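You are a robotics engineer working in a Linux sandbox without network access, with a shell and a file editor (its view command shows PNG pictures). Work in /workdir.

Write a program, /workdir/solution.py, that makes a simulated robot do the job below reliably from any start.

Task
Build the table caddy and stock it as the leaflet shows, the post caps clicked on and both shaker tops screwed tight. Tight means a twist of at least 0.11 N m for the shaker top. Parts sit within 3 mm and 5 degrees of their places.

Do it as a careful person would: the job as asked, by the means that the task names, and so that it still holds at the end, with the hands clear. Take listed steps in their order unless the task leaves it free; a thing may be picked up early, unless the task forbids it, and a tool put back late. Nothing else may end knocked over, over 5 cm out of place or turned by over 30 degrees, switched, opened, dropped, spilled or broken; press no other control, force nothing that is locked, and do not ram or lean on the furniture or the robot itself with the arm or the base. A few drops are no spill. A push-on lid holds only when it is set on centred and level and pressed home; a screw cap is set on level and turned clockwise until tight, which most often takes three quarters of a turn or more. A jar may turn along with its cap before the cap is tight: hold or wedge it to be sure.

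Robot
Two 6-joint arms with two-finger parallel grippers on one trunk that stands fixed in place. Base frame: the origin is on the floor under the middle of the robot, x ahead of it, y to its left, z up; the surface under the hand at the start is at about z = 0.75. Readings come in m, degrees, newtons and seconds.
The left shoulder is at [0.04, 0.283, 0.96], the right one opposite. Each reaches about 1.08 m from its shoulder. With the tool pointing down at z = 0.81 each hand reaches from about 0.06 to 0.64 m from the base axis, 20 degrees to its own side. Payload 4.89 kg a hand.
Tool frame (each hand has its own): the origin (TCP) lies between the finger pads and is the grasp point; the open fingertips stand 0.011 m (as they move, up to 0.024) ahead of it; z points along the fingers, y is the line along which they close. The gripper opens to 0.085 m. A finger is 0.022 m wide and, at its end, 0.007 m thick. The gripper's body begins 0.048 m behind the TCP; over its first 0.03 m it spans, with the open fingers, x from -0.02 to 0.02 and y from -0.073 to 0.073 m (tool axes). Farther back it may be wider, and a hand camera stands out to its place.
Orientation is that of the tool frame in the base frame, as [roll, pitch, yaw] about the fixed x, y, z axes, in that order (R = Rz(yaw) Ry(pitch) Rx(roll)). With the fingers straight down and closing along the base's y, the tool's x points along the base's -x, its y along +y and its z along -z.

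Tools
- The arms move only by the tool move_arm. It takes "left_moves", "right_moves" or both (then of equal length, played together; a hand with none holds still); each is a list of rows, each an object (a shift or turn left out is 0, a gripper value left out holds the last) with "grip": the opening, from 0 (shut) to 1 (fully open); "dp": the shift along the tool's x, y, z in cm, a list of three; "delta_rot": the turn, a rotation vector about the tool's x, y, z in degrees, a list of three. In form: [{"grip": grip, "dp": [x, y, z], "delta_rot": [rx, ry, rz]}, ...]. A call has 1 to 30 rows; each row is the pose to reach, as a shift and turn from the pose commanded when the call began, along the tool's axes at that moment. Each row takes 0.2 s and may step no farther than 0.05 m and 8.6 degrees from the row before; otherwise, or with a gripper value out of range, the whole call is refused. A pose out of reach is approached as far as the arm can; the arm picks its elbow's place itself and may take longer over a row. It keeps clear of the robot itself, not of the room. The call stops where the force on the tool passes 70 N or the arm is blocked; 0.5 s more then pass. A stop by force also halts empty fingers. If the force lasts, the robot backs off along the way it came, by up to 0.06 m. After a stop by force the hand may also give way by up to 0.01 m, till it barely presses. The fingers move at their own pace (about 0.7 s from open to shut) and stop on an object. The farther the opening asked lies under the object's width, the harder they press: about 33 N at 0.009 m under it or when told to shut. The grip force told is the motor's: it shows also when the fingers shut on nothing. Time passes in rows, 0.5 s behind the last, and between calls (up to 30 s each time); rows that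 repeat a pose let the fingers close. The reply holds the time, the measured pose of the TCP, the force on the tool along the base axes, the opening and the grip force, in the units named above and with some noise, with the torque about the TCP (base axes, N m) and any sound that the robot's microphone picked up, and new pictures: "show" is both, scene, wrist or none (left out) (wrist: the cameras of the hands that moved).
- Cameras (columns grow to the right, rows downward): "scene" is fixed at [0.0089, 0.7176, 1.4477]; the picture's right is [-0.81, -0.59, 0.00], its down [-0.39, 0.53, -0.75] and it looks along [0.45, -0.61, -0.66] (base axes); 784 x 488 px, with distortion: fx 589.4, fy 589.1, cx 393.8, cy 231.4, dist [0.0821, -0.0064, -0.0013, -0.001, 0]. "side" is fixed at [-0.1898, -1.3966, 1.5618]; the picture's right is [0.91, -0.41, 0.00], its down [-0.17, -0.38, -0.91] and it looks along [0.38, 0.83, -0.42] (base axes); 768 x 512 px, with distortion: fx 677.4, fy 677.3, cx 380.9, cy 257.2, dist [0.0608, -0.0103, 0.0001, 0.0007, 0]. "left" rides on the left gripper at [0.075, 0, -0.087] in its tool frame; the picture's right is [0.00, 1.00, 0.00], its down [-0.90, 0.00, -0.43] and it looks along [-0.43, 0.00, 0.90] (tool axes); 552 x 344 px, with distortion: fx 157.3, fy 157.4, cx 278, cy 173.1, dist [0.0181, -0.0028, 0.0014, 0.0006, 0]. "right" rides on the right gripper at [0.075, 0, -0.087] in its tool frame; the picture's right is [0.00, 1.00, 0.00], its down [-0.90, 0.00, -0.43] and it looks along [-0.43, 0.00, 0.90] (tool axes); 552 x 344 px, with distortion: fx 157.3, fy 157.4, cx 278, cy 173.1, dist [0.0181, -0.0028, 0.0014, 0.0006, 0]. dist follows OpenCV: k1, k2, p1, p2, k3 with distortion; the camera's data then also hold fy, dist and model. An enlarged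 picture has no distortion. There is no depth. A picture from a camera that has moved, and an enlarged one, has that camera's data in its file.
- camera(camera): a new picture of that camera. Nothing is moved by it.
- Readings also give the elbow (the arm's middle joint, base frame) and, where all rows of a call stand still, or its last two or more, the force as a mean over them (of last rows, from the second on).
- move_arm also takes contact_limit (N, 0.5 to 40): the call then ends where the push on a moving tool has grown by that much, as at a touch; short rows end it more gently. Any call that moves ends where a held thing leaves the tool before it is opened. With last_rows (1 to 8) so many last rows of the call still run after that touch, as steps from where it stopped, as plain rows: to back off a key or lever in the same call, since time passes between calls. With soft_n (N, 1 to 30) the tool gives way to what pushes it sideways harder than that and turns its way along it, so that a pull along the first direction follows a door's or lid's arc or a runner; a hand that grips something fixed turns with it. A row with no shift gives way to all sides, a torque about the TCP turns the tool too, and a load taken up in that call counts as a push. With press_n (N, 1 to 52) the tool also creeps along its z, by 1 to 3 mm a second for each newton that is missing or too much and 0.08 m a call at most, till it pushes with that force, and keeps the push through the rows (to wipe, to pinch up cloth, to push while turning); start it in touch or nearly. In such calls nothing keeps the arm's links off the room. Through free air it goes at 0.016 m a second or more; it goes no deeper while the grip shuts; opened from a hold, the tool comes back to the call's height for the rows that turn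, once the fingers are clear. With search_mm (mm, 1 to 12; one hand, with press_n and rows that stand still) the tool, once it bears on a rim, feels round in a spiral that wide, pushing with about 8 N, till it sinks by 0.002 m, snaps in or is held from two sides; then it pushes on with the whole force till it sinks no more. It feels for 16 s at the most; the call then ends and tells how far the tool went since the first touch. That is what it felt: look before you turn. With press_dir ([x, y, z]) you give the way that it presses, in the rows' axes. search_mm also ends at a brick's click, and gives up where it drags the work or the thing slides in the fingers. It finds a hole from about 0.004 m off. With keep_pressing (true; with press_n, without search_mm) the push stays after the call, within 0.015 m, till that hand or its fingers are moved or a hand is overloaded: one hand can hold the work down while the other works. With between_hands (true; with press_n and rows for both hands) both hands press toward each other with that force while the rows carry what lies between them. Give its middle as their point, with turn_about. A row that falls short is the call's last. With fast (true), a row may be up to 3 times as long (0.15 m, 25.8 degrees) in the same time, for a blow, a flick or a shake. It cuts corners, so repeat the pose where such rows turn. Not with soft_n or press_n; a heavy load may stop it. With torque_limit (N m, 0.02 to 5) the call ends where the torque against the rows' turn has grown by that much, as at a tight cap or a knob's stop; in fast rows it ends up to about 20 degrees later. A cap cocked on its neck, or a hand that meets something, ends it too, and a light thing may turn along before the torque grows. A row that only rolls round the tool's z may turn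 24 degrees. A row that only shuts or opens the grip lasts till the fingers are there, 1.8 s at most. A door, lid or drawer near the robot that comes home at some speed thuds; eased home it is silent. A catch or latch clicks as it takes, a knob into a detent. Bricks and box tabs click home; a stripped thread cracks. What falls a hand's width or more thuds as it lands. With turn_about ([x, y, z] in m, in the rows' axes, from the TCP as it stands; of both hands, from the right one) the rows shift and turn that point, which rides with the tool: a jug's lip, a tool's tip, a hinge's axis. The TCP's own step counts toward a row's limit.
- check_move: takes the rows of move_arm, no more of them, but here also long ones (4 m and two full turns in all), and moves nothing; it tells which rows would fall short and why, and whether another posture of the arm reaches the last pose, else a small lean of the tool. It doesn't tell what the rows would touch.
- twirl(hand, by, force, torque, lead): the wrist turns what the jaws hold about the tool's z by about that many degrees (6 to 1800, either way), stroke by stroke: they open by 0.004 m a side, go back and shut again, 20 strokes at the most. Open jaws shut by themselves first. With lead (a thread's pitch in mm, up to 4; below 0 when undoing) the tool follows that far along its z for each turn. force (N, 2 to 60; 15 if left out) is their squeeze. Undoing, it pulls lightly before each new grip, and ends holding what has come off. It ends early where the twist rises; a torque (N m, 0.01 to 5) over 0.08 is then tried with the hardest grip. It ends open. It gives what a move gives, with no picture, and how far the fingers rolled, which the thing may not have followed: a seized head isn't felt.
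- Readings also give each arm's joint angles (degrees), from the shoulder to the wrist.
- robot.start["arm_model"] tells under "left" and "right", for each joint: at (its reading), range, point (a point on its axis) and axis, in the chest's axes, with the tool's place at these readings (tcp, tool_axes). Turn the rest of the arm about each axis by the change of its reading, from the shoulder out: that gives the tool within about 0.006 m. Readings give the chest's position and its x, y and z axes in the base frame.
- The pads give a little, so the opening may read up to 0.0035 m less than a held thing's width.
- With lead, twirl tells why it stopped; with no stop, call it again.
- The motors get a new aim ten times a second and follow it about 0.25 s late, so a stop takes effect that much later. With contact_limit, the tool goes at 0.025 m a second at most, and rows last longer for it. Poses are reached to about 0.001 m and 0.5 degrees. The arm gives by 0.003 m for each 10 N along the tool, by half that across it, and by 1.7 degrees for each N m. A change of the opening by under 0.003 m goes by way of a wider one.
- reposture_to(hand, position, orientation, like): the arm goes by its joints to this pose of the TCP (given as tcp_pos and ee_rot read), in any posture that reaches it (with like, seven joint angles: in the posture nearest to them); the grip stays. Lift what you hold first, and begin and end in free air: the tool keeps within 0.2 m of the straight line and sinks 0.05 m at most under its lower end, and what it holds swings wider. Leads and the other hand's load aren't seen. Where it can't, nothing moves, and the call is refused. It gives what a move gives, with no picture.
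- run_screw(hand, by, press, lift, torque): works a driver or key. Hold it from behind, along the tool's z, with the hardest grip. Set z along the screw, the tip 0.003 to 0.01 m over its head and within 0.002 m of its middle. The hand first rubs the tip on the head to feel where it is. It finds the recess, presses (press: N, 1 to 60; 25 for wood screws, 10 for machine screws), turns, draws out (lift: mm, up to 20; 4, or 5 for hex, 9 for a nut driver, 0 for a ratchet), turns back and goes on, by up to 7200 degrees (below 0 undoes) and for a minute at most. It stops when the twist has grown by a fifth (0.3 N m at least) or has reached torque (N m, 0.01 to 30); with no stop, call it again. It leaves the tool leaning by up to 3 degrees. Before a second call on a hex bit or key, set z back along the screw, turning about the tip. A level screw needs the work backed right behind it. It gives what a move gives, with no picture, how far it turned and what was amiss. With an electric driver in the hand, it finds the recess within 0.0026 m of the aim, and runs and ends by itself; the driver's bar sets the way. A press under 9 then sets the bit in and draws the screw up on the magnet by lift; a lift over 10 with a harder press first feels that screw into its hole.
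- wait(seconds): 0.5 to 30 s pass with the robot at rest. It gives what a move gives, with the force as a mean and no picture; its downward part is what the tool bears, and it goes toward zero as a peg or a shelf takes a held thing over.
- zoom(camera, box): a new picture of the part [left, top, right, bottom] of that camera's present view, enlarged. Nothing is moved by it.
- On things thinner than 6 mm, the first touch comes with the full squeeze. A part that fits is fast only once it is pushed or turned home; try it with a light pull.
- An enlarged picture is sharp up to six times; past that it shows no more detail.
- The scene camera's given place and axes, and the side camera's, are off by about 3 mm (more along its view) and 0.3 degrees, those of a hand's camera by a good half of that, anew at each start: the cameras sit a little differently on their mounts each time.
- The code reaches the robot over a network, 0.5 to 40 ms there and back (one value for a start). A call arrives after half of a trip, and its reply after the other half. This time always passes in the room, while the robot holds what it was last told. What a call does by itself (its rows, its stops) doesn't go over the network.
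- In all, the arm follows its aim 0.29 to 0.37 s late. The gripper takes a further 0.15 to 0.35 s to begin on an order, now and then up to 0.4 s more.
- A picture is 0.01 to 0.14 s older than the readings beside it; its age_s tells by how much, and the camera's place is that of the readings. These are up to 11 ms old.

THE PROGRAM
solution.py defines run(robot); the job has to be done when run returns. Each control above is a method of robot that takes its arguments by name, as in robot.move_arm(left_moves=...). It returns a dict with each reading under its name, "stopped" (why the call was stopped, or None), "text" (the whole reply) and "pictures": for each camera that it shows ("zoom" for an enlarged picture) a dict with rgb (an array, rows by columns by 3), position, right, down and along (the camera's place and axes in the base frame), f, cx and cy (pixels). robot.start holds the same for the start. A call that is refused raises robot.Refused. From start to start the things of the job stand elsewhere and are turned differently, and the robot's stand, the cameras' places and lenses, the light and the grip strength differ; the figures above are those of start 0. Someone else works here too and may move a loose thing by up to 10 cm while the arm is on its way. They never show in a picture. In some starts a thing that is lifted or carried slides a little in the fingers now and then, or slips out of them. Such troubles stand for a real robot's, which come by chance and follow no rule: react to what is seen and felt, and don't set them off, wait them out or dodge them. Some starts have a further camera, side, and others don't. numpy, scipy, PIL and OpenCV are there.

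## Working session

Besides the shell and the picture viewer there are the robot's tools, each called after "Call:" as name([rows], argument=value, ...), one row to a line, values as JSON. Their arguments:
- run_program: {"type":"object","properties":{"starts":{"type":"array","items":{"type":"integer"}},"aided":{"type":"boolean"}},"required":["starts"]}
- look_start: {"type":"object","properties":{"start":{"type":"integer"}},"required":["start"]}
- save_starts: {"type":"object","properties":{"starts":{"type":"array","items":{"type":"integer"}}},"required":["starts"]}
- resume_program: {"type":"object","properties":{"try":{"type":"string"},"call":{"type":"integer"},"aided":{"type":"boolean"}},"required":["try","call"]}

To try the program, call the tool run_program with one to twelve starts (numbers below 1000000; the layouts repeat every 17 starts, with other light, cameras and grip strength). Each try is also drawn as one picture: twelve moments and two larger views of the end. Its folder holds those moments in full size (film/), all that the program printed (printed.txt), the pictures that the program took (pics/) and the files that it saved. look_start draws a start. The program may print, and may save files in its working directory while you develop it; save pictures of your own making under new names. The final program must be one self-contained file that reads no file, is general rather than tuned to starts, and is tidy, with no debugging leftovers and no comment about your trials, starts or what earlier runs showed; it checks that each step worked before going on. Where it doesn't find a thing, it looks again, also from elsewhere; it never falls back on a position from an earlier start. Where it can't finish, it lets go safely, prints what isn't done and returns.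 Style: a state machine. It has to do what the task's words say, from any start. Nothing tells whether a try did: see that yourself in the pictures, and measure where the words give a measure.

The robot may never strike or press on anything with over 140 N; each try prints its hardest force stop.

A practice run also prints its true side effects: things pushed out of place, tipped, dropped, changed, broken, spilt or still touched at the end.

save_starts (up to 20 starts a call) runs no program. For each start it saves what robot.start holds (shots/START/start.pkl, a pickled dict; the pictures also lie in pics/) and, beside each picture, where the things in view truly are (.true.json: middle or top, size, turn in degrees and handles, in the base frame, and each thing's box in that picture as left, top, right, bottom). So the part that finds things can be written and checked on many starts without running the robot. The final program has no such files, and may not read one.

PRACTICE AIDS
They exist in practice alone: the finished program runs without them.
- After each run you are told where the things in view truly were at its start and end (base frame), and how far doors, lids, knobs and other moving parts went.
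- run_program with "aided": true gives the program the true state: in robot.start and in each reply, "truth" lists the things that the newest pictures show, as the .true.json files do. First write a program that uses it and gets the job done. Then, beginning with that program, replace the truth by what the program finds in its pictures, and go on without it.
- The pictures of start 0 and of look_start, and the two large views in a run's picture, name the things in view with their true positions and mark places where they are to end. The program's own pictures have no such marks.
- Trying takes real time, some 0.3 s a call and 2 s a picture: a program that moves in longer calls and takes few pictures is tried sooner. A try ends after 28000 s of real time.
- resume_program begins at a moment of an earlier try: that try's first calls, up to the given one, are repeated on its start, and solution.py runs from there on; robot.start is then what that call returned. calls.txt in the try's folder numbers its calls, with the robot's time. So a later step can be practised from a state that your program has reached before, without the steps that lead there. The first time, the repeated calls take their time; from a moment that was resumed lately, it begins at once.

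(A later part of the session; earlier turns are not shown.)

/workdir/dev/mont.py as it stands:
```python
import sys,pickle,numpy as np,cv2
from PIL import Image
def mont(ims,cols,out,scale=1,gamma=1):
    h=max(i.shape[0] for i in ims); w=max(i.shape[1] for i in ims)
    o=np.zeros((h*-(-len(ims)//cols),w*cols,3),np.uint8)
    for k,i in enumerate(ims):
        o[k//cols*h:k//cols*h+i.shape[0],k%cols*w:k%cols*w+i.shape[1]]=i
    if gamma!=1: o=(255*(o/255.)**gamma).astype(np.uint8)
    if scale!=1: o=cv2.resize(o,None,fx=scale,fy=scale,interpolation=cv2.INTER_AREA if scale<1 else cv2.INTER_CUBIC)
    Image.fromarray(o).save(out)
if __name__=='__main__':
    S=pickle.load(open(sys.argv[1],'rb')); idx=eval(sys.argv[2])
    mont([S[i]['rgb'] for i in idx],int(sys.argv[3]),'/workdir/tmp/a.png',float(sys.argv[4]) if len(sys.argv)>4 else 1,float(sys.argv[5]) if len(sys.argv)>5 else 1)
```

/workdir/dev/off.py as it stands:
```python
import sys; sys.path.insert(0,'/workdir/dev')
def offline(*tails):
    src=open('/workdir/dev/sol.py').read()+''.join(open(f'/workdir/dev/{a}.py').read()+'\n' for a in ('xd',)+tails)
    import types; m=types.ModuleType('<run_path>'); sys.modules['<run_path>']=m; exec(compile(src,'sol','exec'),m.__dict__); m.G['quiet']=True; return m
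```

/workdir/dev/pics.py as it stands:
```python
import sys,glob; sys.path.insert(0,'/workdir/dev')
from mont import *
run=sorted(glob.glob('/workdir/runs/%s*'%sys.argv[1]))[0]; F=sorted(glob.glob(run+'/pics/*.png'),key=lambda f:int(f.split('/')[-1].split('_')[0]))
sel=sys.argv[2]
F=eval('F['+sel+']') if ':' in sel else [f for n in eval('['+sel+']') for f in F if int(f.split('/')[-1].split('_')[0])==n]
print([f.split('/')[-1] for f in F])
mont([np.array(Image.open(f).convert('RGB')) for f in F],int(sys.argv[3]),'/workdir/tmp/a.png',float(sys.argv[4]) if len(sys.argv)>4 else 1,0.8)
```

```bash
cd /workdir && cat dev/lg.sh; dev/lg.sh 045_start77 630 675 230
```

```text
#!/bin/bash
# lg.sh RUN from to : log lines for call range
awk -v a=$2 -v b=$3 '{n=0; for(i=1;i<=3;i++) if($i ~ /^[0-9]+$/){n=$i;break} if(n) last=n; if(last>=a && last<=b) print}' /workdir/runs/$1*/log.txt | sed -e 's/  */ /g' -e 's/\[ /[/g' -e 's/stopped in row \([0-9]*\) ([a-z]* hand): /STOP\1 /' -e 's/the force on the tool changed by as much.*/touch/' | cut -c1-${4:-190}
 630 1050.0 r 1 w0 True [413.2 209.6 864.8] err [-1.1 0.2 0.6] [-0. -0. 0.2] F=[-0.5 -2.1 0.2] M=[-0.04 0.02 0. ] w=34.5 
 631 1051.9 r 6 True [415.4 207. 864.6] err [-0.1 0. 0.4] [-0.1 -0. 0.2] F=[0.7 -0.9 -0.6] M=[-0.03 0.01 0.03] w=34.1 
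 632 1053.9 r 1 w39 True [415.4 207.1 864.6] err [-0.1 0.1 0.4] [-0.1 -0. 0.2] F=[0.1 0.7 -0.8] M=[-0.03 0. -0.02] w=39.2 
 633 1057.0 r 12 True [416.5 206.6 984.4] err [1. -0.4 0.2] [-0.1 -0. 0.2] F=[-0.3 0.1 0.5] M=[0.02 0.02 0.01] w=39.2 
== 633 choose 1057s real 1104 cpu 97 shaker top
== 633 take 1057s real 1104 cpu 97 shaker top
 > seize shaker top left cost 4.6 open 49 tool (301.8 96.2 779.2) yaw 137.7 tilt 180.0 grasp (0.0 0.0 29.6) yaw 180.0 tilt 180.0
 635 1065.8 r 23 True [381.3 -550.2 1099.5] err [1.3 -0.2 -0.5] [0.3 -0.1 0.2] F=[-0.6 0.9 -0.1] M=[0.01 0. -0.01] w=39.2 
 636 1069.4 l 14 w49 True [302.3 98.5 849.2] err [0.5 2.3 -0. ] [-0. 0.4 0.2] F=[-0.4 -0.7 0.3] M=[0.01 -0.02 -0.02] w=48.7 
 > 637 still_there TOP sup 0.77 n 127 d=(-0.2 -0.2 -0.0) r=(0.0 0.0 1.2) (301.5 96.2 749.6) yaw -41.1 tilt 0.1 
 638 1073.8 l 18 contact=4 True [301.2 97.1 778.3] err [-0.6 0.9 -0.9] [-0. 0.4 0.2] F=[0.4 0.4 -0.2] M=[0.02 -0.03 -0.03] w=48.7 
 639 1074.7 l 1 True [301.2 97.1 778.4] err [-0.6 0.9 -0.8] [-0. 0.4 0.2] F=[0.8 1.1 0.5] M=[-0.03 0. 0.03] w=48.7 
 640 1075.6 l 1 True [302.2 96.2 778.3] err [0.4 -0. -0.9] [0.3 -0. 0.2] F=[-1.1 -0.2 -0.7] M=[0.03 0. 0. ] w=48.7 
 641 1077.8 l 1 w0 True [302.3 96.2 778.4] err [0.3 -0. -0.4] [-0.1 -0.1 0.1] F=[0.3 0.7 1.2] M=[0.01 0. -0.03] w=33.9 
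 642 1080.0 l 7 True [302.5 96.7 845.4] err [0.5 0.5 0.6] [-0.1 -0.1 0.1] F=[0.6 0.2 -1.5] M=[0.05 -0.01 0. ] w=33.9 
== 642 carry 1080s real 1125 cpu 99 shaker top
 643 1084.8 l 19 True [416.6 38.9 899.9] err [-2.3 0.4 0.8] [-0.2 -0.1 0.1] F=[0.9 -1.3 -0.2] M=[0. 0.01 -0.01] w=33.9 
== 643 fit 1085s real 1132 cpu 100 shaker top
 > 644 still_there BASE sup 0.78 n 11 d=(-1.1 0.0 0.0) r=(-0.0 -0.0 -0.4) (442.4 124.0 749.9) yaw -89.6 tilt 0.1 
 > 645 refit_load TOP sup 0.85 n 113 d=(0.4 0.3 -0.1) r=(-0.1 0.2 0.0) (416.9 38.7 871.0) yaw -119.8 tilt 0.1 
 > 646 examine PEPPER sup 0.74 n 72 d=(-0.8 1.2 0.9) r=(-0.0 0.0 -0.6) (419.2 39.0 768.8) yaw -89.8 tilt 0.0 
 647 1086.4 l 2 True [418. 38.8 899.9] err [-0.9 -0.4 0.4] [0.1 -0. 0. ] F=[0. -0.7 -0.4] M=[0.03 -0.01 0. ] w=33.9 
 648 1088.1 l 5 contact=4 True [419.3 38.6 879.1] err [0.4 -0.6 -2. ] [0.1 -0. 0. ] F=[-0.8 -0.7 -0.4] M=[-0.01 -0.01 -0.02] w=33.9 
 649 1089.0 l 1 True [418.8 39.1 879.2] err [-0.1 -0.1 -0.8] [0.1 -0. 0. ] F=[1. -0.1 0.2] M=[0.01 0.01 -0.01] w=33.9 
 650 1089.9 l 1 True [418.7 39.5 879.1] err [-0.2 0.3 0.2] [0.1 -0. 0. ] F=[-0.5 0.3 -0.3] M=[0.01 0.01 0.02] w=33.9 
 651 1091.2 l 3 True [419.2 39.2 877.5] err [0.3 -0. -0.3] [0. -0.1 0. ] F=[0.2 -0.3 -0.1] M=[0.01 0.03 0.01] w=33.9 
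 652 1093.2 l 7 contact=3 False [419.1 39. 867.9] err [0.2 -0.2 4.1] [0. -0.1 0. ] F=[-0.5 -0.2 0.4] M=[-0.03 -0.01 0.01] w=33.9 STOP7 touch
 653 1095.5 l 8 torque_=0.2 True [419.6 39.1 867.4] err [0.5 0.1 -0.5] [-0.1 0.3 -0.3] F=[0.2 0.4 0.5] M=[0.01 -0.03 0.01] w=33.9 
== 653 screw 1096s real 1150 cpu 100 shaker top
 654 1096.9 l 3 True [417.3 35.8 867.3] err [0.6 -0. -0.6] [-0. 0.5 -0.3] F=[0.1 0.2 -0.1] M=[0. -0.01 0.02] w=33.9 
 656 1101.8 l 16 w42 True [416.5 35.1 868. ] err [-0.2 -0.7 0.1] [-0.2 0.4 -0.2] F=[-0.2 0.2 -0.3] M=[0.03 -0.03 0.02] w=42.4 
 657 1102.9 l 2 True [417.3 35.7 865. ] err [0.6 -0.1 0.5] [-0.5 0.3 -0.2] F=[-0.5 0.2 -0.1] M=[-0.01 0. 0. ] w=42.4 
 658 1105.1 l 1 w0 exc [417.4 35.8 865.1] err [0.7 0. 0.6] [-0.5 0.3 -0.2] F=[0.4 0.4 0.4] M=[0.01 0.05 0. ] w=27.9 
!! 658 Trouble: the shaker top slipped out of the fingers.
== 658 recover 1105s real 1162 cpu 100 shaker top
 659 1107.0 l 1 w34 True [417.4 35.8 865.1] err [0.7 0. 0.6] [-0.5 0.3 -0.2] F=[-0.1 0.1 -0.3] M=[-0.01 0.01 -0.03] w=34.5 
 660 1110.0 l 11 True [416.6 36.4 979.1] err [-0.1 0.6 0.6] [-0.5 0.3 -0.2] F=[0. -0.4 0.5] M=[0. 0. -0.02] w=34.5 
 661 1111.3 r 1 w45 True [381.3 -550. 1099.6] err [0.6 0.1 0.1] [0.1 -0.1 0.2] F=[0.1 0.2 0.2] M=[-0.03 0. 0.03] w=45.1 
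 662 1112.5 r 2 True [381.3 -550. 1099.6] err [0.6 0.1 0.1] [0.1 -0.1 0.2] F=[-0.5 0.3 -0.1] M=[0. -0.01 0. ] w=45.1 
== 662 choose 1112s real 1166 cpu 100 shaker top
== 662 inspect 1112s real 1166 cpu 100 
 663 1114.9 l 8 True [576.4 195.5 1028. ] err [1.5 -0.3 1. ] [-0. 0.1 -0.3] F=[-0.5 0.2 -0.3] M=[-0.03 -0.04 -0.01] w=34.5 
 667 1117.4 l 8 True [332.3 218.1 1026.1] err [0.3 -1. -0.8] [-0.1 -0.1 0. ] F=[0.8 0.3 -0.2] M=[-0.02 0.03 -0.01] w=34.5 
 > 670 refit_base BASE sup 0.17 n 506 d=(0.8 -3.3 0.0) r=(0.0 0.0 1.4) (439.2 122.1 749.9) yaw -87.8 tilt 0.1 
!! 670 Trouble: the base is not where it was.
== 670 recover 1117s real 1171 cpu 101 
 671 1119.0 l 1 w40 True [332.5 218.1 1026.1] err [0.5 -0.7 -0.5] [-0. -0.1 0.1] F=[-0.4 0. -0.6] M=[0.02 -0.01 -0.04] w=40.3 
 672 1120.2 l 2 True [332.5 218.1 1026.1] err [0.5 -0.7 -0.5] [-0. -0.1 0.1] F=[-0.2 -0.2 -0.3] M=[-0.01 -0.01 0. ] w=40.3 
 673 1121.5 r 1 w51 True [381.3 -549.9 1099.6] err [0.6 0.2 0.1] [0.1 -0.1 0.2] F=[-0.3 0.1 -0.5] M=[0. -0.02 0.01] w=50.9 
 674 1122.7 r 2 True [381.3 -549.9 1099.6] err [0.6 0.2 0.1] [0.1 -0.1 0.2] F=[-0.1 0.2 -0.7] M=[-0.01 -0.01 0.01] w=50.9 
== 674 survey 1123s real 1174 cpu 101 
 675 1124.2 l 4 True [332. 219.3 1118.8] err [-0. 0.5 -1.2] [-0. -0.1 0.1] F=[0.3 0.1 -1. ] M=[0.02 0.01 0.02] w=40.3 
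```

```bash
cd /workdir && ls runs/045_start77/pics | grep -E "^0?6[3-7][0-9].*png" | tr '\n' ' '; python3 dev/pics.py 045_start77 "644,645,646,664,665,668,669,670" 3 0.9; dev/lg.sh 045_start77 675 1050 150 | grep -v "^ [0-9]" | head -120
```

```text
630_zoom.png 632_zoom.png 633_zoom.png 634_zoom.png 635_zoom.png 636_zoom.png 637_zoom.png 639_zoom.png 648_zoom.png 649_zoom.png 650_zoom.png []
 > detect base 0.36(395 121 t0)
 > 759 calibrate BASE sup 0.17 n 2452 d=(-0.6 6.3 -0.4) r=(-0.0 0.0 1.0) (401.0 120.4 746.0) yaw -97.1 tilt 0.0 
 > detect base 0.47(412 122 t0)
 > 847 calibrate BASE sup 0.41 n 2382 d=(-3.3 0.4 1.1) r=(0.0 -0.0 -0.6) (412.7 124.9 747.5) yaw -101.9 tilt 0.0 
== 847 choose 1328s real 1333 cpu 118 
== 847 inspect 1328s real 1333 cpu 118 
 > 855 refit_base BASE sup 0.50 n 562 d=(-0.1 -0.0 0.0) r=(0.0 0.0 0.0) (412.7 125.0 747.5) yaw -101.9 tilt 0.0 
 > 855 examine SHAKER sup 0.72 n 386 d=(0.5 -1.2 2.8) r=(-0.0 -0.0 -6.8) (403.8 212.7 768.3) yaw -108.7 tilt 0.0 
== 855 adjust 1335s real 1340 cpu 119 
 > seize shaker left cost 3.2 open 49 tool (403.8 212.7 864.1) yaw 161.3 tilt 180.0 grasp (0.0 0.0 95.8) yaw 180.0 tilt 180.0
 > 857 still_there SHAKER sup 0.78 n 188 d=(0.1 -0.3 -0.0) r=(-0.0 0.1 -0.4) (403.4 212.7 768.3) yaw -109.1 tilt 0.1 
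== 862 inspect 1351s real 1351 cpu 119 
 > 870 refit_base BASE sup 0.47 n 677 d=(-0.0 0.3 0.0) r=(0.0 0.0 -0.1) (413.0 125.0 747.6) yaw -102.0 tilt 0.0 
 > 870 examine SHAKER sup 0.76 n 327 d=(0.5 -0.4 2.6) r=(-0.0 0.0 -0.0) (405.0 212.4 768.2) yaw -102.0 tilt 0.0 
== 870 choose 1356s real 1357 cpu 120 
== 870 take 1356s real 1357 cpu 120 sugar carton
 > seize sugar carton right cost 1.7 open 53 tool (452.9 -154.4 828.0) yaw -89.9 tilt 135.0 grasp (59.3 0.0 70.1) yaw 0.0 tilt 135.0
 > 872 still_there CARTON sup 0.30 n 76 d=(-7.3 -1.5 0.0) r=(-0.0 0.0 -2.4) (454.2 -102.5 757.9) yaw 87.8 tilt 0.0 
!! 872 Trouble: the sugar carton is not where it was.
== 872 recover 1364s real 1364 cpu 123 sugar carton
== 876 take 1368s real 1366 cpu 124 sugar carton
 > 880 study CARTON sup 0.53 n 220 d=(0.5 -0.2 10.8) r=(-0.2 -0.0 -0.2) (452.9 -94.6 768.7) yaw 90.0 tilt 0.2 col 0.98
 > seize sugar carton right cost 6.2 open 53 tool (452.6 -153.7 846.7) yaw -90.0 tilt 171.1 grasp (59.0 0.0 78.1) yaw 0.0 tilt 171.2
 > 882 still_there CARTON sup 0.79 n 70 d=(-0.9 0.6 0.1) r=(-0.1 0.2 0.2) (452.3 -95.6 768.7) yaw 90.1 tilt 0.3 
== 885 carry 1387s real 1378 cpu 125 sugar carton
== 886 fit 1391s real 1384 cpu 125 sugar carton
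 > 889 refit_base BASE sup 0.69 n 293 d=(0.1 -0.1 0.0) r=(0.0 0.0 -0.1) (412.9 124.9 747.6) yaw -102.1 tilt 0.0 
 > 891 refit_load CARTON sup 0.14 n 201 d=(-2.4 0.4 1.0) r=(0.2 1.7 -0.1) (385.3 133.6 955.3) yaw -101.9 tilt 6.6 
!! 907 Trouble: the sugar carton does not enter its pocket.
== 907 recover 1411s real 1409 cpu 126 sugar carton
== 911 carry 1416s real 1412 cpu 126 sugar carton
== 912 fit 1419s real 1415 cpu 126 sugar carton
 > 915 refit_base BASE sup 0.68 n 294 d=(-0.0 0.0 0.0) r=(0.0 0.0 0.0) (412.9 124.9 747.6) yaw -102.1 tilt 0.0 
 > 917 refit_load CARTON sup 0.20 n 161 d=(37.5 3.2 5.6) r=(0.5 -16.6 0.0) (380.7 92.2 952.4) yaw -102.7 tilt 12.3 
!! 933 Trouble: the sugar carton does not enter its pocket.
== 933 recover 1437s real 1436 cpu 127 sugar carton
== 937 carry 1442s real 1439 cpu 127 sugar carton
== 938 fit 1444s real 1442 cpu 127 sugar carton
 > 941 refit_base BASE sup 0.67 n 293 d=(-0.0 0.0 0.0) r=(0.0 0.0 0.0) (413.0 124.9 747.6) yaw -102.0 tilt 0.0 
 > 943 refit_load CARTON sup 0.19 n 169 d=(32.3 1.3 -3.8) r=(0.4 -9.6 0.0) (380.0 99.8 944.1) yaw -102.0 tilt 5.5 
!! 959 Trouble: the sugar carton does not enter its pocket.
== 959 recover 1462s real 1464 cpu 128 sugar carton
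== 963 carry 1467s real 1468 cpu 128 sugar carton
== 964 fit 1469s real 1471 cpu 128 sugar carton
 > 967 refit_base BASE sup 0.67 n 293 d=(-0.1 -0.0 0.0) r=(0.0 0.0 -0.0) (413.0 125.0 747.6) yaw -102.1 tilt 0.0 
 > 969 refit_load CARTON sup 0.17 n 160 d=(36.9 2.0 6.5) r=(-0.2 -16.8 -0.0) (380.1 93.9 954.4) yaw -102.2 tilt 12.1 
!! 985 Trouble: the sugar carton does not enter its pocket.
== 985 recover 1487s real 1492 cpu 129 sugar carton
== 989 carry 1492s real 1496 cpu 129 sugar carton
== 990 fit 1494s real 1498 cpu 129 sugar carton
 > 993 refit_base BASE sup 0.69 n 291 d=(-0.1 0.1 0.0) r=(0.0 0.0 -0.0) (413.1 125.1 747.6) yaw -102.1 tilt 0.0 
 > 995 refit_load CARTON sup 0.16 n 172 d=(28.1 0.5 -4.4) r=(0.2 -7.2 0.3) (380.0 103.7 943.2) yaw -101.6 tilt 2.9 
!! 1011 Trouble: the sugar carton does not enter its pocket.
== 1011 recover 1512s real 1521 cpu 130 sugar carton
== 1015 carry 1517s real 1524 cpu 130 sugar carton
== 1016 fit 1519s real 1527 cpu 130 sugar carton
 > 1019 refit_base BASE sup 0.68 n 295 d=(0.1 -0.0 0.0) r=(0.0 0.0 0.0) (413.1 125.1 747.7) yaw -102.1 tilt 0.0 
 > 1021 refit_load CARTON sup 0.14 n 203 d=(-0.9 0.7 1.3) r=(0.4 0.9 -0.3) (387.7 131.0 951.0) yaw -102.5 tilt 5.2 
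!! 1037 Trouble: the sugar carton does not enter its pocket.
== 1037 recover 1537s real 1549 cpu 131 sugar carton
== 1041 stop 1542s real 1554 cpu 131 sugar carton
!! 1048 Not done: one sugar carton is not fitted; one napkin wad is not fitted; one shaker top is not tight.
END 1557s real 1563 cpu 132 base (413.1 125.1 747.7) yaw -102.1 tilt 0.0
 final divider d=(0.3 0.4 -0.4) r=(0.0 -0.0 -0.7)
 final divider d=(-0.8 -0.2 -0.4) r=(-0.2 -0.0 -0.0)
 final end board d=(-0.6 0.4 -0.3) r=(0.0 -0.0 0.2)
 final end board d=(0.1 0.6 -0.2) r=(-0.1 0.0 0.0)
 final long board d=(-0.3 0.2 -0.3) r=(-0.1 -0.1 0.0)
 final long board d=(-0.3 -0.3 0.0) r=(0.0 -0.0 0.1)
 final handle d=(0.1 -0.8 -0.1) r=(-0.1 -0.0 -0.1)
 final chilli pot d=(-0.7 1.2 0.8) r=(-0.0 -0.0 0.7)
 final shaker d=(0.5 -0.4 2.6) r=(-0.0 0.0 -0.0)
 final toothpick pot d=(-1.0 -0.7 0.8) r=(0.1 0.1 0.1)
 final pepper pot d=(-0.8 1.2 0.9) r=(-0.0 0.0 -0.6)
 final shaker top d=(2.8 -0.9 2.2) r=(0.7 -0.3 -150.2)
 final post cap d=(0.0 0.0 -0.0) r=(0.0 0.0 -0.0)
 final post cap d=(0.0 -0.0 -0.0) r=(0.0 0.0 -0.0)
 final post cap d=(-0.0 0.0 -0.0) r=(0.0 0.0 -0.0)
 final post cap d=(-0.0 -0.0 -0.0) r=(-0.0 0.0 -0.0)Traceback (most recent call last):
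  File "/workdir/dev/pics.py", line 7, in <module>
    mont([np.array(Image.open(f).convert('RGB')) for f in F],int(sys.argv[3]),'/workdir/tmp/a.png',float(sys.argv[4]) if len(sys.argv)>4 else 1,0.8)
    ~~~~^^^^^^^^^^^^^^^^^^^^^^^^^^^^^^^^^^^^^^^^^^^^^^^^^^^^^^^^^^^^^^^^^^^^^^^^^^^^^^^^^^^^^^^^^^^^^^^^^^^^^^^^^^^^^^^^^^^^^^^^^^^^^^^^^^^^^^^^^^^^
  File "/workdir/dev/mont.py", line 4, in mont
    h=max(i.shape[0] for i in ims); w=max(i.shape[1] for i in ims)
ValueError: max() iterable argument is empty
```

View /workdir/tmp/a.png

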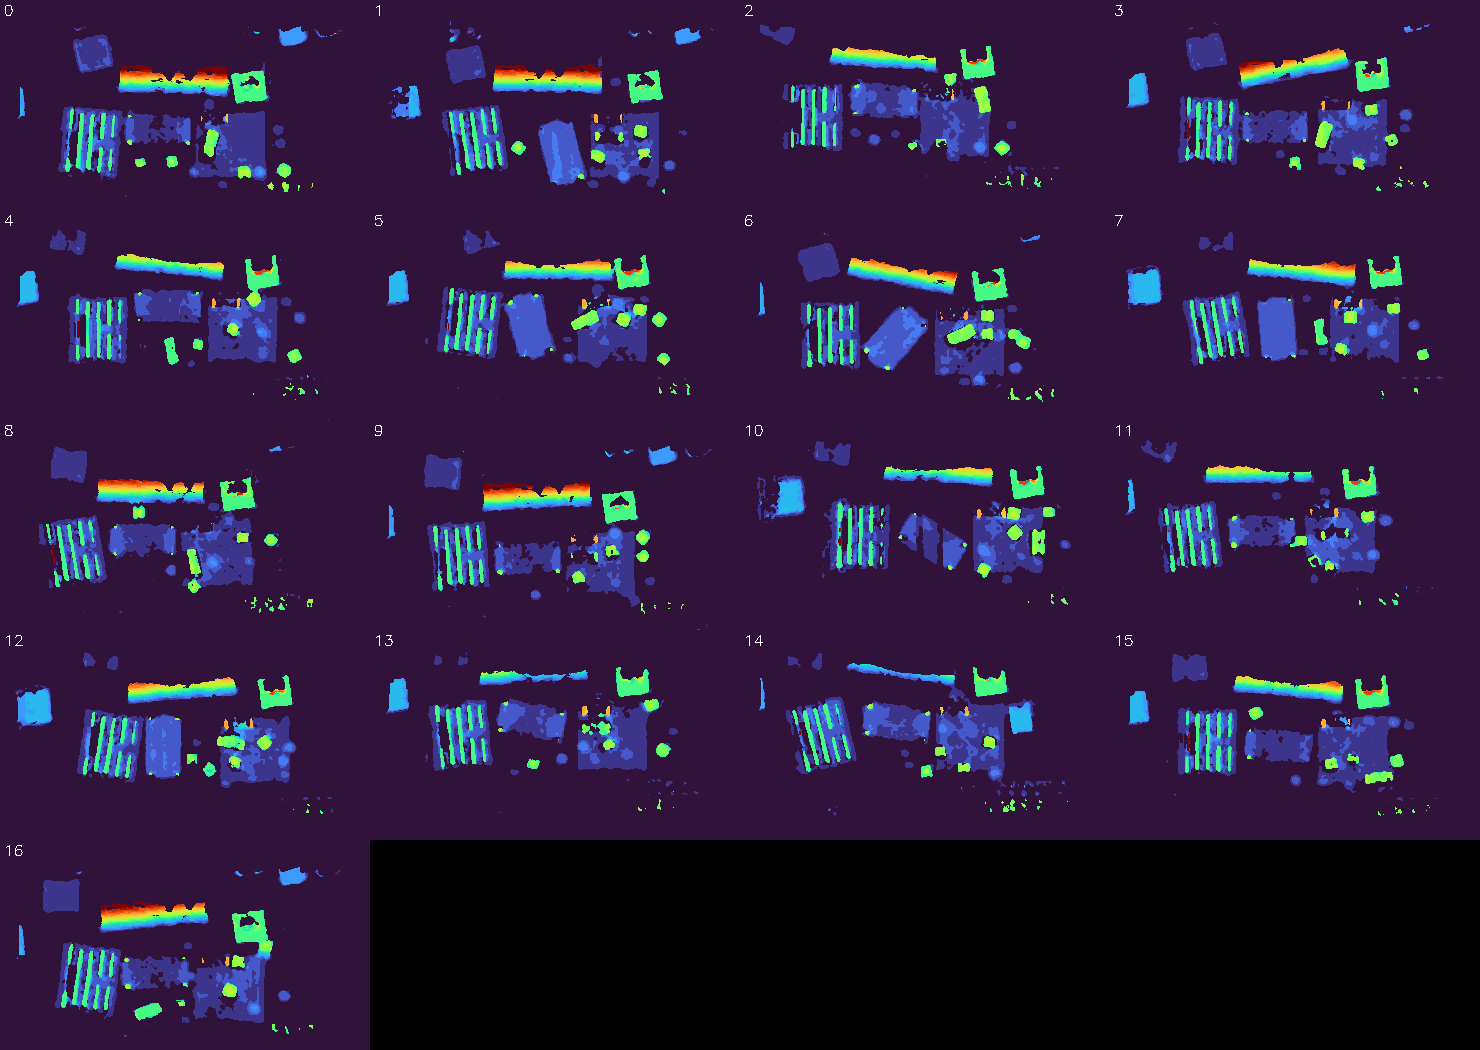

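```bash
cd /workdir && cat dev/ov.py dev/pics.py; python3 dev/ov.py "045_start77/rec/06[47][0-9]_*" 3 0.9
```

```text
import sys,glob; sys.path.insert(0,'/workdir/dev')
from off import offline
from mont import *
import cv2
m=offline()
def draw(v,shape,T,others,col=(0,255,0),img=None):
    img=v.rgb.copy() if img is None else img
    e=v.edges(shape,T,3,others)
    if e:
        for p in v.project(e.points): cv2.circle(img,tuple(int(round(x*16)) for x in p),20,col,-1,cv2.LINE_AA,4)
    return img
def load(pat): return [(f,m.undump(f)) for f in sorted(glob.glob('/workdir/runs/'+pat))]
if __name__=='__main__':
    out=[]
    for pat in sys.argv[1].split(','):
      for f,(name,a,k,r) in load(pat):
        sh=a[0].shape if name=='identify' else a[0]; oth=a[3] if name=='identify' else a[4]
        for v in a[2]:
            e=v.edges(sh,r.pose,3,oth)
            if e and (len(sys.argv)<5 or np.abs(v.project(m.at(r.pose,sh.middle))-v.size/2).max()<120): out.append(draw(v,sh,r.pose,oth))
    print(len(out)); mont(out,int(sys.argv[2]),'/workdir/tmp/a.png',float(sys.argv[3]),0.8)
import sys,glob; sys.path.insert(0,'/workdir/dev')
from mont import *
run=sorted(glob.glob('/workdir/runs/%s*'%sys.argv[1]))[0]; F=sorted(glob.glob(run+'/pics/*.png'),key=lambda f:int(f.split('/')[-1].split('_')[0]))
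sel=sys.argv[2]
F=eval('F['+sel+']') if ':' in sel else [f for n in eval('['+sel+']') for f in F if int(f.split('/')[-1].split('_')[0])==n]
print([f.split('/')[-1] for f in F])
mont([np.array(Image.open(f).convert('RGB')) for f in F],int(sys.argv[3]),'/workdir/tmp/a.png',float(sys.argv[4]) if len(sys.argv)>4 else 1,0.8)
7
```

View /workdir/tmp/a.png

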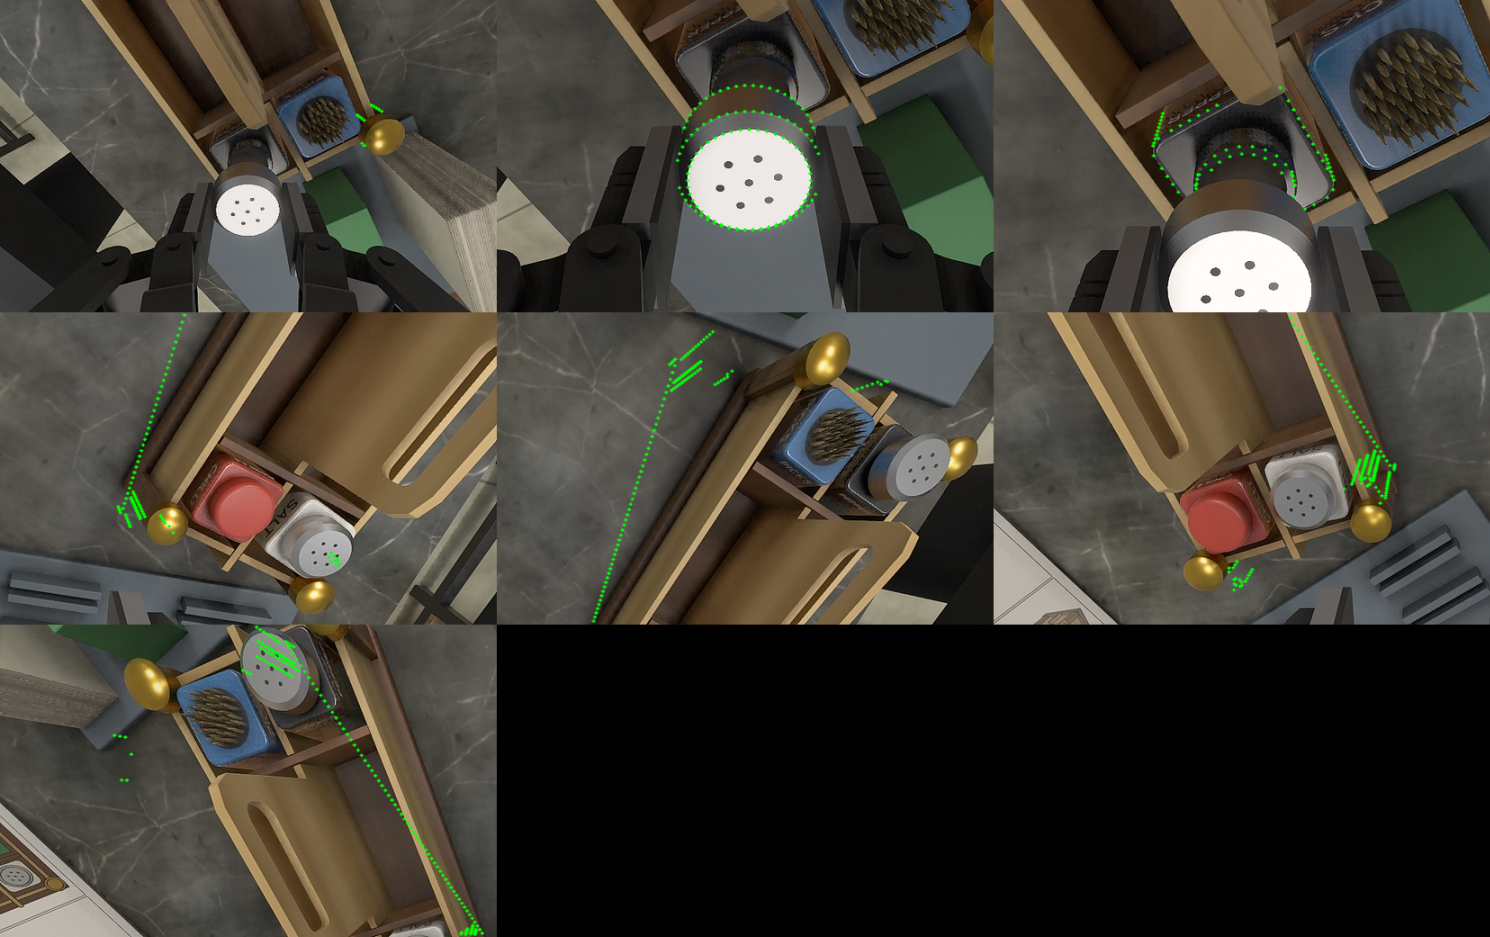

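```bash
cd /workdir && dev/lg.sh 045_start73 282 375 170 | awk '{ if ($0 ~ /^ [0-9]+ [0-9.]+ [lr] 3 /) {print $1,$5,$6,$7,$8,$(NF-6),$(NF-5),$(NF-4),$(NF-3),$(NF-2),$(NF-1)} else print }' | cut -c1-150 | head -110
```

```text
 > 282 study HANDLE sup 0.65 n 703 d=(-0.5 -0.3 0.1) r=(1.8 -0.0 0.0) (556.2 445.5 757.8) yaw -6.2 tilt 1.8 col 0.90
 > seize handle left cost 3.1 open 19 tool (555.7 441.4 888.1) yaw 173.8 tilt 178.2 grasp (0.0 0.0 130.4) yaw 180.0 tilt 180.0
 283 423.2 l 9 w19 True [556.2 439. 958.7] err [0.8 -0.2 0.6] [-0.1 0.2 -0. ] F=[0.7 0.5 0.2] M=[-0.01 -0.02 0.02] w=18.8 
 > 284 still_there HANDLE sup 0.68 n 83 d=(0.0 1.0 0.0) r=(0.4 -0.0 -0.0) (556.3 446.4 757.8) yaw -6.2 tilt 2.2 
 285 427.6 l 18 contact=4 True [556. 440.6 888.8] err [0.3 -0.8 0.7] [-0.1 0.2 -0. ] F=[-0.2 -0.9 0.8] M=[-0.04 -0.02 -0.02] w=18.8 
 286 428.6 l 1 True [556. 440.6 888.7] err [0.3 -0.8 0.6] [-0.1 0.2 -0. ] F=[-0.5 -1.3 -0.2] M=[0. 0.03 0. ] w=18.8 
 287 429.9 l 1 w0 True [556.8 441. 888.8] err [1. -0. 0.4] [0.2 -0.3 -0. ] F=[-0.6 -0.6 0.2] M=[0.03 0.02 -0.01] w=4.6 
 288 432.6 l 10 True [555.8 441.5 990.2] err [-0. 0.5 -0.2] [-0. 0.1 -0. ] F=[-0.1 0.7 -0.6] M=[0. -0.02 -0.03] w=4.6 
== 288 carry 433s real 510 cpu 72 handle
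 289 436.6 l 14 True [534.1 118.6 983.8] err [-0.3 -0.1 0.7] [-0. -0.3 0.1] F=[0.7 0.6 -0.6] M=[-0.02 0.01 0.02] w=4.6 
== 289 fit 437s real 514 cpu 72 handle
290 True [534.6 -148. 1111.7] F=[-0.1 -0.8 -0.3] M=[0.01 0.03 0.01]
 > 292 refit_base BASE sup 0.59 n 444 d=(0.0 0.4 -0.1) r=(0.0 0.0 0.0) (533.1 118.0 749.9) yaw -164.7 tilt 0.0 
 > 294 refit_load HANDLE sup 0.76 n 450 d=(-0.1 0.2 -0.3) r=(-0.0 0.2 -0.1) (533.4 118.3 852.4) yaw 15.3 tilt 0.1 
 295 439.6 l 2 True [534.6 117.9 983.5] err [0.4 -0.2 0.1] [-0.1 -0.1 0. ] F=[-0.3 -0.1 -0.1] M=[0.04 -0.02 0.01] w=4.6 
 296 443.0 l 13 contact=4 True [531.4 117.1 933.6] err [-0.1 -0.3 -0.2] [-0.1 -0.2 0. ] F=[0.2 0.5 -1. ] M=[0.04 0.02 0.02] w=4.6 
 297 443.9 l 1 True [531.2 117.3 932.3] err [-0.3 -0.1 -0.4] [-0. -0.1 0. ] F=[-0.4 0.4 -0.5] M=[-0.04 0. 0. ] w=4.6 
 298 444.8 l 1 True [531.2 117.3 932.1] err [-0.3 -0.1 0.5] [-0. -0.1 0. ] F=[0.1 -0.8 -1. ] M=[0. 0. 0.01] w=4.6 
299 True [532. 117.8 930. F=[-0.4 -0.5 -0.7] M=[-0.03 0.09 -0.01]
300 True [531.9 117.8 929.8] F=[-1. -0.3 -1.4] M=[0. 0.07 0.01]
301 True [532. 117.9 928.4] F=[0.8 -0.2 -0.2] M=[0. -0.01 -0.03]
302 True [531.2 117.4 927.3] F=[0. 0.4 -0.7] M=[-0.02 -0.05 -0.04]
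303 True [531. 117.4 928.5] F=[1.1 0.8 -1.1] M=[0. 0. -0.01]
304 True [531. 117.5 927.2] F=[-0.1 -1.2 -0.4] M=[0. -0.01 -0.01]
305 True [531. 117.5 927.3] F=[0.5 0.4 -1.1] M=[0.01 -0.03 -0.02]
306 True [531.6 116.4 928.9] F=[0.4 0. -1.2] M=[0.02 -0.01 -0.01]
307 True [531.5 116.5 928.1] F=[0.1 1.2 0.5] M=[-0.03 0.08 0.01]
308 True [532.1 116.6 926.9] 0. 2.6] M=[-0.03 0.2 0. ]
309 True [532.1 118.6 928.1] F=[0.7 -0.2 0.4] M=[-0.02 0.03 -0.01]
310 True [531.8 118.4 927.5] F=[-0.3 -0.3 0.3] M=[-0.03 0.09 -0.01]
311 True [532.6 117.7 926.6] -0.1 1.9] M=[-0.06 0.2 0. ]
312 True [530.9 116.8 928. F=[2.6 1.7 0.6] M=[0.06 -0.12 -0.06]
313 True [531.5 117.4 930. F=[-0.8 0.6 -1.4] M=[-0.04 0.01 -0.01]
314 True [531.9 116.6 929.1] F=[-0.2 -0.6 -1.7] M=[0.06 0.01 -0.02]
315 True [531.8 116.9 927.8] F=[-0.4 -0.4 -0.9] M=[0.02 0.02 0.02]
316 True [532.4 116.9 927.3] F=[-0.5 -0.5 -0.6] M=[0.01 0.03 0.02]
317 True [532.3 117.2 925.8] F=[1.1 0.2 -0.5] M=[-0.01 0. -0.01]
318 True [532.5 117.1 924.6] F=[0.4 0.2 -0.8] M=[0.02 -0.02 0.02]
319 True [532.4 117.4 926.3] F=[-0.5 1.5 -0.8] M=[0.1 0.05 -0.07]
320 True [532. 117.4 925.6] F=[0.6 -0.7 1.1] M=[0.05 0.02 -0.01]
321 True [531.9 117.3 924.1] -0.2 -1. ] M=[-0.01 -0.02 -0.03]
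322 True [532.4 116.1 925.4] F=[-0.9 1.4 -0.5] M=[0.08 0.03 -0.11]
323 True [532.4 116.1 925.4] F=[0.2 -0.2 -0.8] M=[0.08 0.03 -0.07]
324 True [532.5 116.2 924.7] F=[-0.8 0.3 0.6] M=[0.08 -0.08 -0.07]
325 True [532.2 117.5 925.4] -0.8 -0.9] M=[0. -0.02 0. ]
326 True [531.4 116.9 928.3] F=[-0.6 0.4 0.5] M=[-0.01 -0.02 0.02]
327 True [532.8 116.5 929.5] F=[0.1 0.5 -0.2] M=[-0.02 0.03 0.01]
328 True [532.8 116.5 929.2] F=[0.3 -0.8 -1.4] M=[0.01 -0.02 -0.01]
329 True [532.4 117.4 931. F=[0. -0.6 -0.4] M=[-0.01 -0.01 -0.04]
330 True [532.2 117.5 929.5] 0.4 0.5] M=[0.01 -0.01 0. ]
331 True [532.1 117.6 928.1] F=[0.5 0.2 -0.1] M=[-0.03 0.01 0.01]
332 True [531.6 118.3 927.1] -0.9 0.1] M=[0.01 -0.01 0. ]
333 True [532. 117.8 926.8] F=[0.3 0.2 -0.7] M=[-0.01 0. -0.03]
334 True [532.2 117.9 925.1] F=[0. -0.1 -0.5] M=[-0.01 -0.02 -0.01]
335 True [532. 116.3 926.5] F=[0. 0.7 -1.5] M=[0.05 0.01 -0.07]
336 True [532. 116.2 925.5] F=[-0.3 0.8 -0.4] M=[0.08 -0.01 -0.07]
337 True [534.2 117.5 927.5] F=[0.1 0.1 -0.4] M=[-0.05 0.02 -0.02]
338 True [533.2 117.1 927. F=[0. 0. -1.] M=[0. 0.01 0.02]
339 True [533.3 117.1 925.7] F=[-0.1 -0.3 -0.8] M=[-0.01 0.01 0.01]
340 True [533.2 117.2 924.8] F=[0.5 -0.1 0.1] M=[0.07 -0.05 -0.04]
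341 True [531.1 117.2 925.5] -1. -1.8] M=[0.01 -0.02 0. ]
342 True [533.1 115.9 928.4] F=[-0.6 0.5 -0.2] M=[0.05 0.02 0.07]
343 True [532.9 115.9 927.1] F=[-0.4 0.2 -1.3] M=[0.01 -0.04 0.06]
344 True [532. 117.9 929.2] 0.4 -1. ] M=[0. -0.03 0.02]
345 True [531.3 116.4 931.2] F=[-0.2 -1. -0.5] M=[0.01 0. -0.02]
346 True [531.1 116.3 929.9] F=[1.1 -0.2 -0.4] M=[0.04 0. 0.01]
347 True [531.1 116.4 928.3] F=[-0.4 0.8 -1.6] M=[0.03 0.01 -0.03]
348 True [531.2 116.4 927.3] F=[0.2 0.6 -0.5] M=[0.02 -0.02 0.01]
349 True [533.6 116.6 929.8] -1. ] M=[0. -0.02 0. ]
!! 349 Trouble: the handle does not enter its slots.
== 349 recover 512s real 589 cpu 73 handle
 350 513.3 l 1 w0 True [533.6 116.6 929.7] err [-0.1 -0. 0. ] [-0. 0. 0.] F=[0.1 -0.5 -0.9] M=[-0.01 0. -0.01] w=4.8 
 351 516.3 l 11 True [533.8 117.7 1037.7] err [0.1 1.1 0. ] [-0. 0. 0.] F=[-0.3 0.1 -1.9] M=[-0.02 0. 0.01] w=4.8 
 352 517.2 r 1 w85 True [534.6 -148. 1111.6] err [-1.6 1.2 0.4] [-0.1 0.2 -0.2] F=[-0.5 0.1 -1.1] M=[0.04 0.01 0.04] w=85.3 
 353 518.4 r 2 True [534.6 -148. 1111.6] err [-1.6 1.2 0.4] [-0.1 0.2 -0.2] F=[0.6 -0.7 -0.2] M=[0. 0.01 0.02] w=85.3 
== 353 carry 518s real 595 cpu 73 handle
 354 520.1 l 4 True [534. 118.4 983.2] err [-0.2 0.3 -0.2] [-0.2 -0.2 0. ] F=[0.2 0.6 -1.2] M=[-0.01 0.01 -0.01] w=4.8 
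== 354 fit 520s real 596 cpu 73 handle
355 True [534.9 -148.8 1111.6] F=[0.3 -0.7 0.7] M=[0. -0.03 0.03]
 > 357 refit_base BASE sup 0.57 n 441 d=(-0.0 0.0 -0.1) r=(0.0 0.0 -0.0) (533.2 118.0 749.9) yaw -164.7 tilt 0.0 
 > 359 refit_load HANDLE sup 0.78 n 446 d=(-1.6 -0.3 0.4) r=(-0.0 0.9 0.1) (532.0 117.2 852.1) yaw 15.5 tilt 0.8 
 360 523.2 l 2 True [533.9 118.6 983.6] err [0.2 0.4 0.3] [-0. -0.1 -0.2] F=[-0.3 0.3 -0.8] M=[0.02 0. 0.02] w=4.8 
 361 526.5 l 13 contact=4 True [531. 117.5 933.5] err [-0. 0. 0.1] [0.1 0.3 -0.2] F=[0.2 0.1 -0.5] M=[0.04 -0.01 0. ] w=4.8 
 362 527.4 l 1 True [531.2 117.1 932.4] err [0.2 -0.4 0.1] [0.1 0.3 -0.2] F=[1. -0.3 -0.5] M=[0.01 0.03 0.02] w=4.8 
 363 528.3 l 1 True [531.4 117.3 931.1] err [0.4 -0.2 -0.1] [-0. -0.1 -0.2] F=[0.2 0. -1.1] M=[-0.02 -0.01 0.01] w=4.8 
364 True [530.7 117. 930.6] F=[0.7 0.3 -0.5] M=[0.02 -0.05 0.02]
365 True [530.5 117. 929.1] F=[0. -0.4 -1.4] M=[-0.02 -0.02 0.01]
366 True [530.5 117. 927.9] F=[0.9 0.1 -1.2] M=[0. 0. 0.]
367 True [531.6 117.5 926.6] F=[0.1 -0.3 -0.7] M=[-0.01 0.03 0.03]
368 True [531.4 117.5 925.3] F=[-0.4 -0.2 -1.3] M=[-0.02 0.03 -0.01]
369 True [531.3 117.5 924.2] -0.7 -0.9] M=[0. 0.03 0. ]
370 True [530.8 117.3 923.8] F=[-0.2 0.1 -1.2] M=[-0.01 -0.05 0.01]
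371 True [530.4 118.3 922.4] -0.4 -0.7] M=[0.01 0. 0. ]
372 True [531. 117.2 921.2] F=[0.3 0.3 -1.1] M=[0.03 -0.01 -0.02]
373 True [531. 117.2 919.7] -1. ] M=[0.01 0.01 0. ]
374 True [531. 117.2 919.7] F=[0. 0.2 -0.2] M=[0.01 0.02 -0.02]
 375 543.8 l 1 True [533.5 118.7 916.8] err [-0.2 0.5 0.4] [0.1 -0. 0.2] F=[-0.3 0.4 -0.4] M=[0. 0. -0.01] w=4.8 
```

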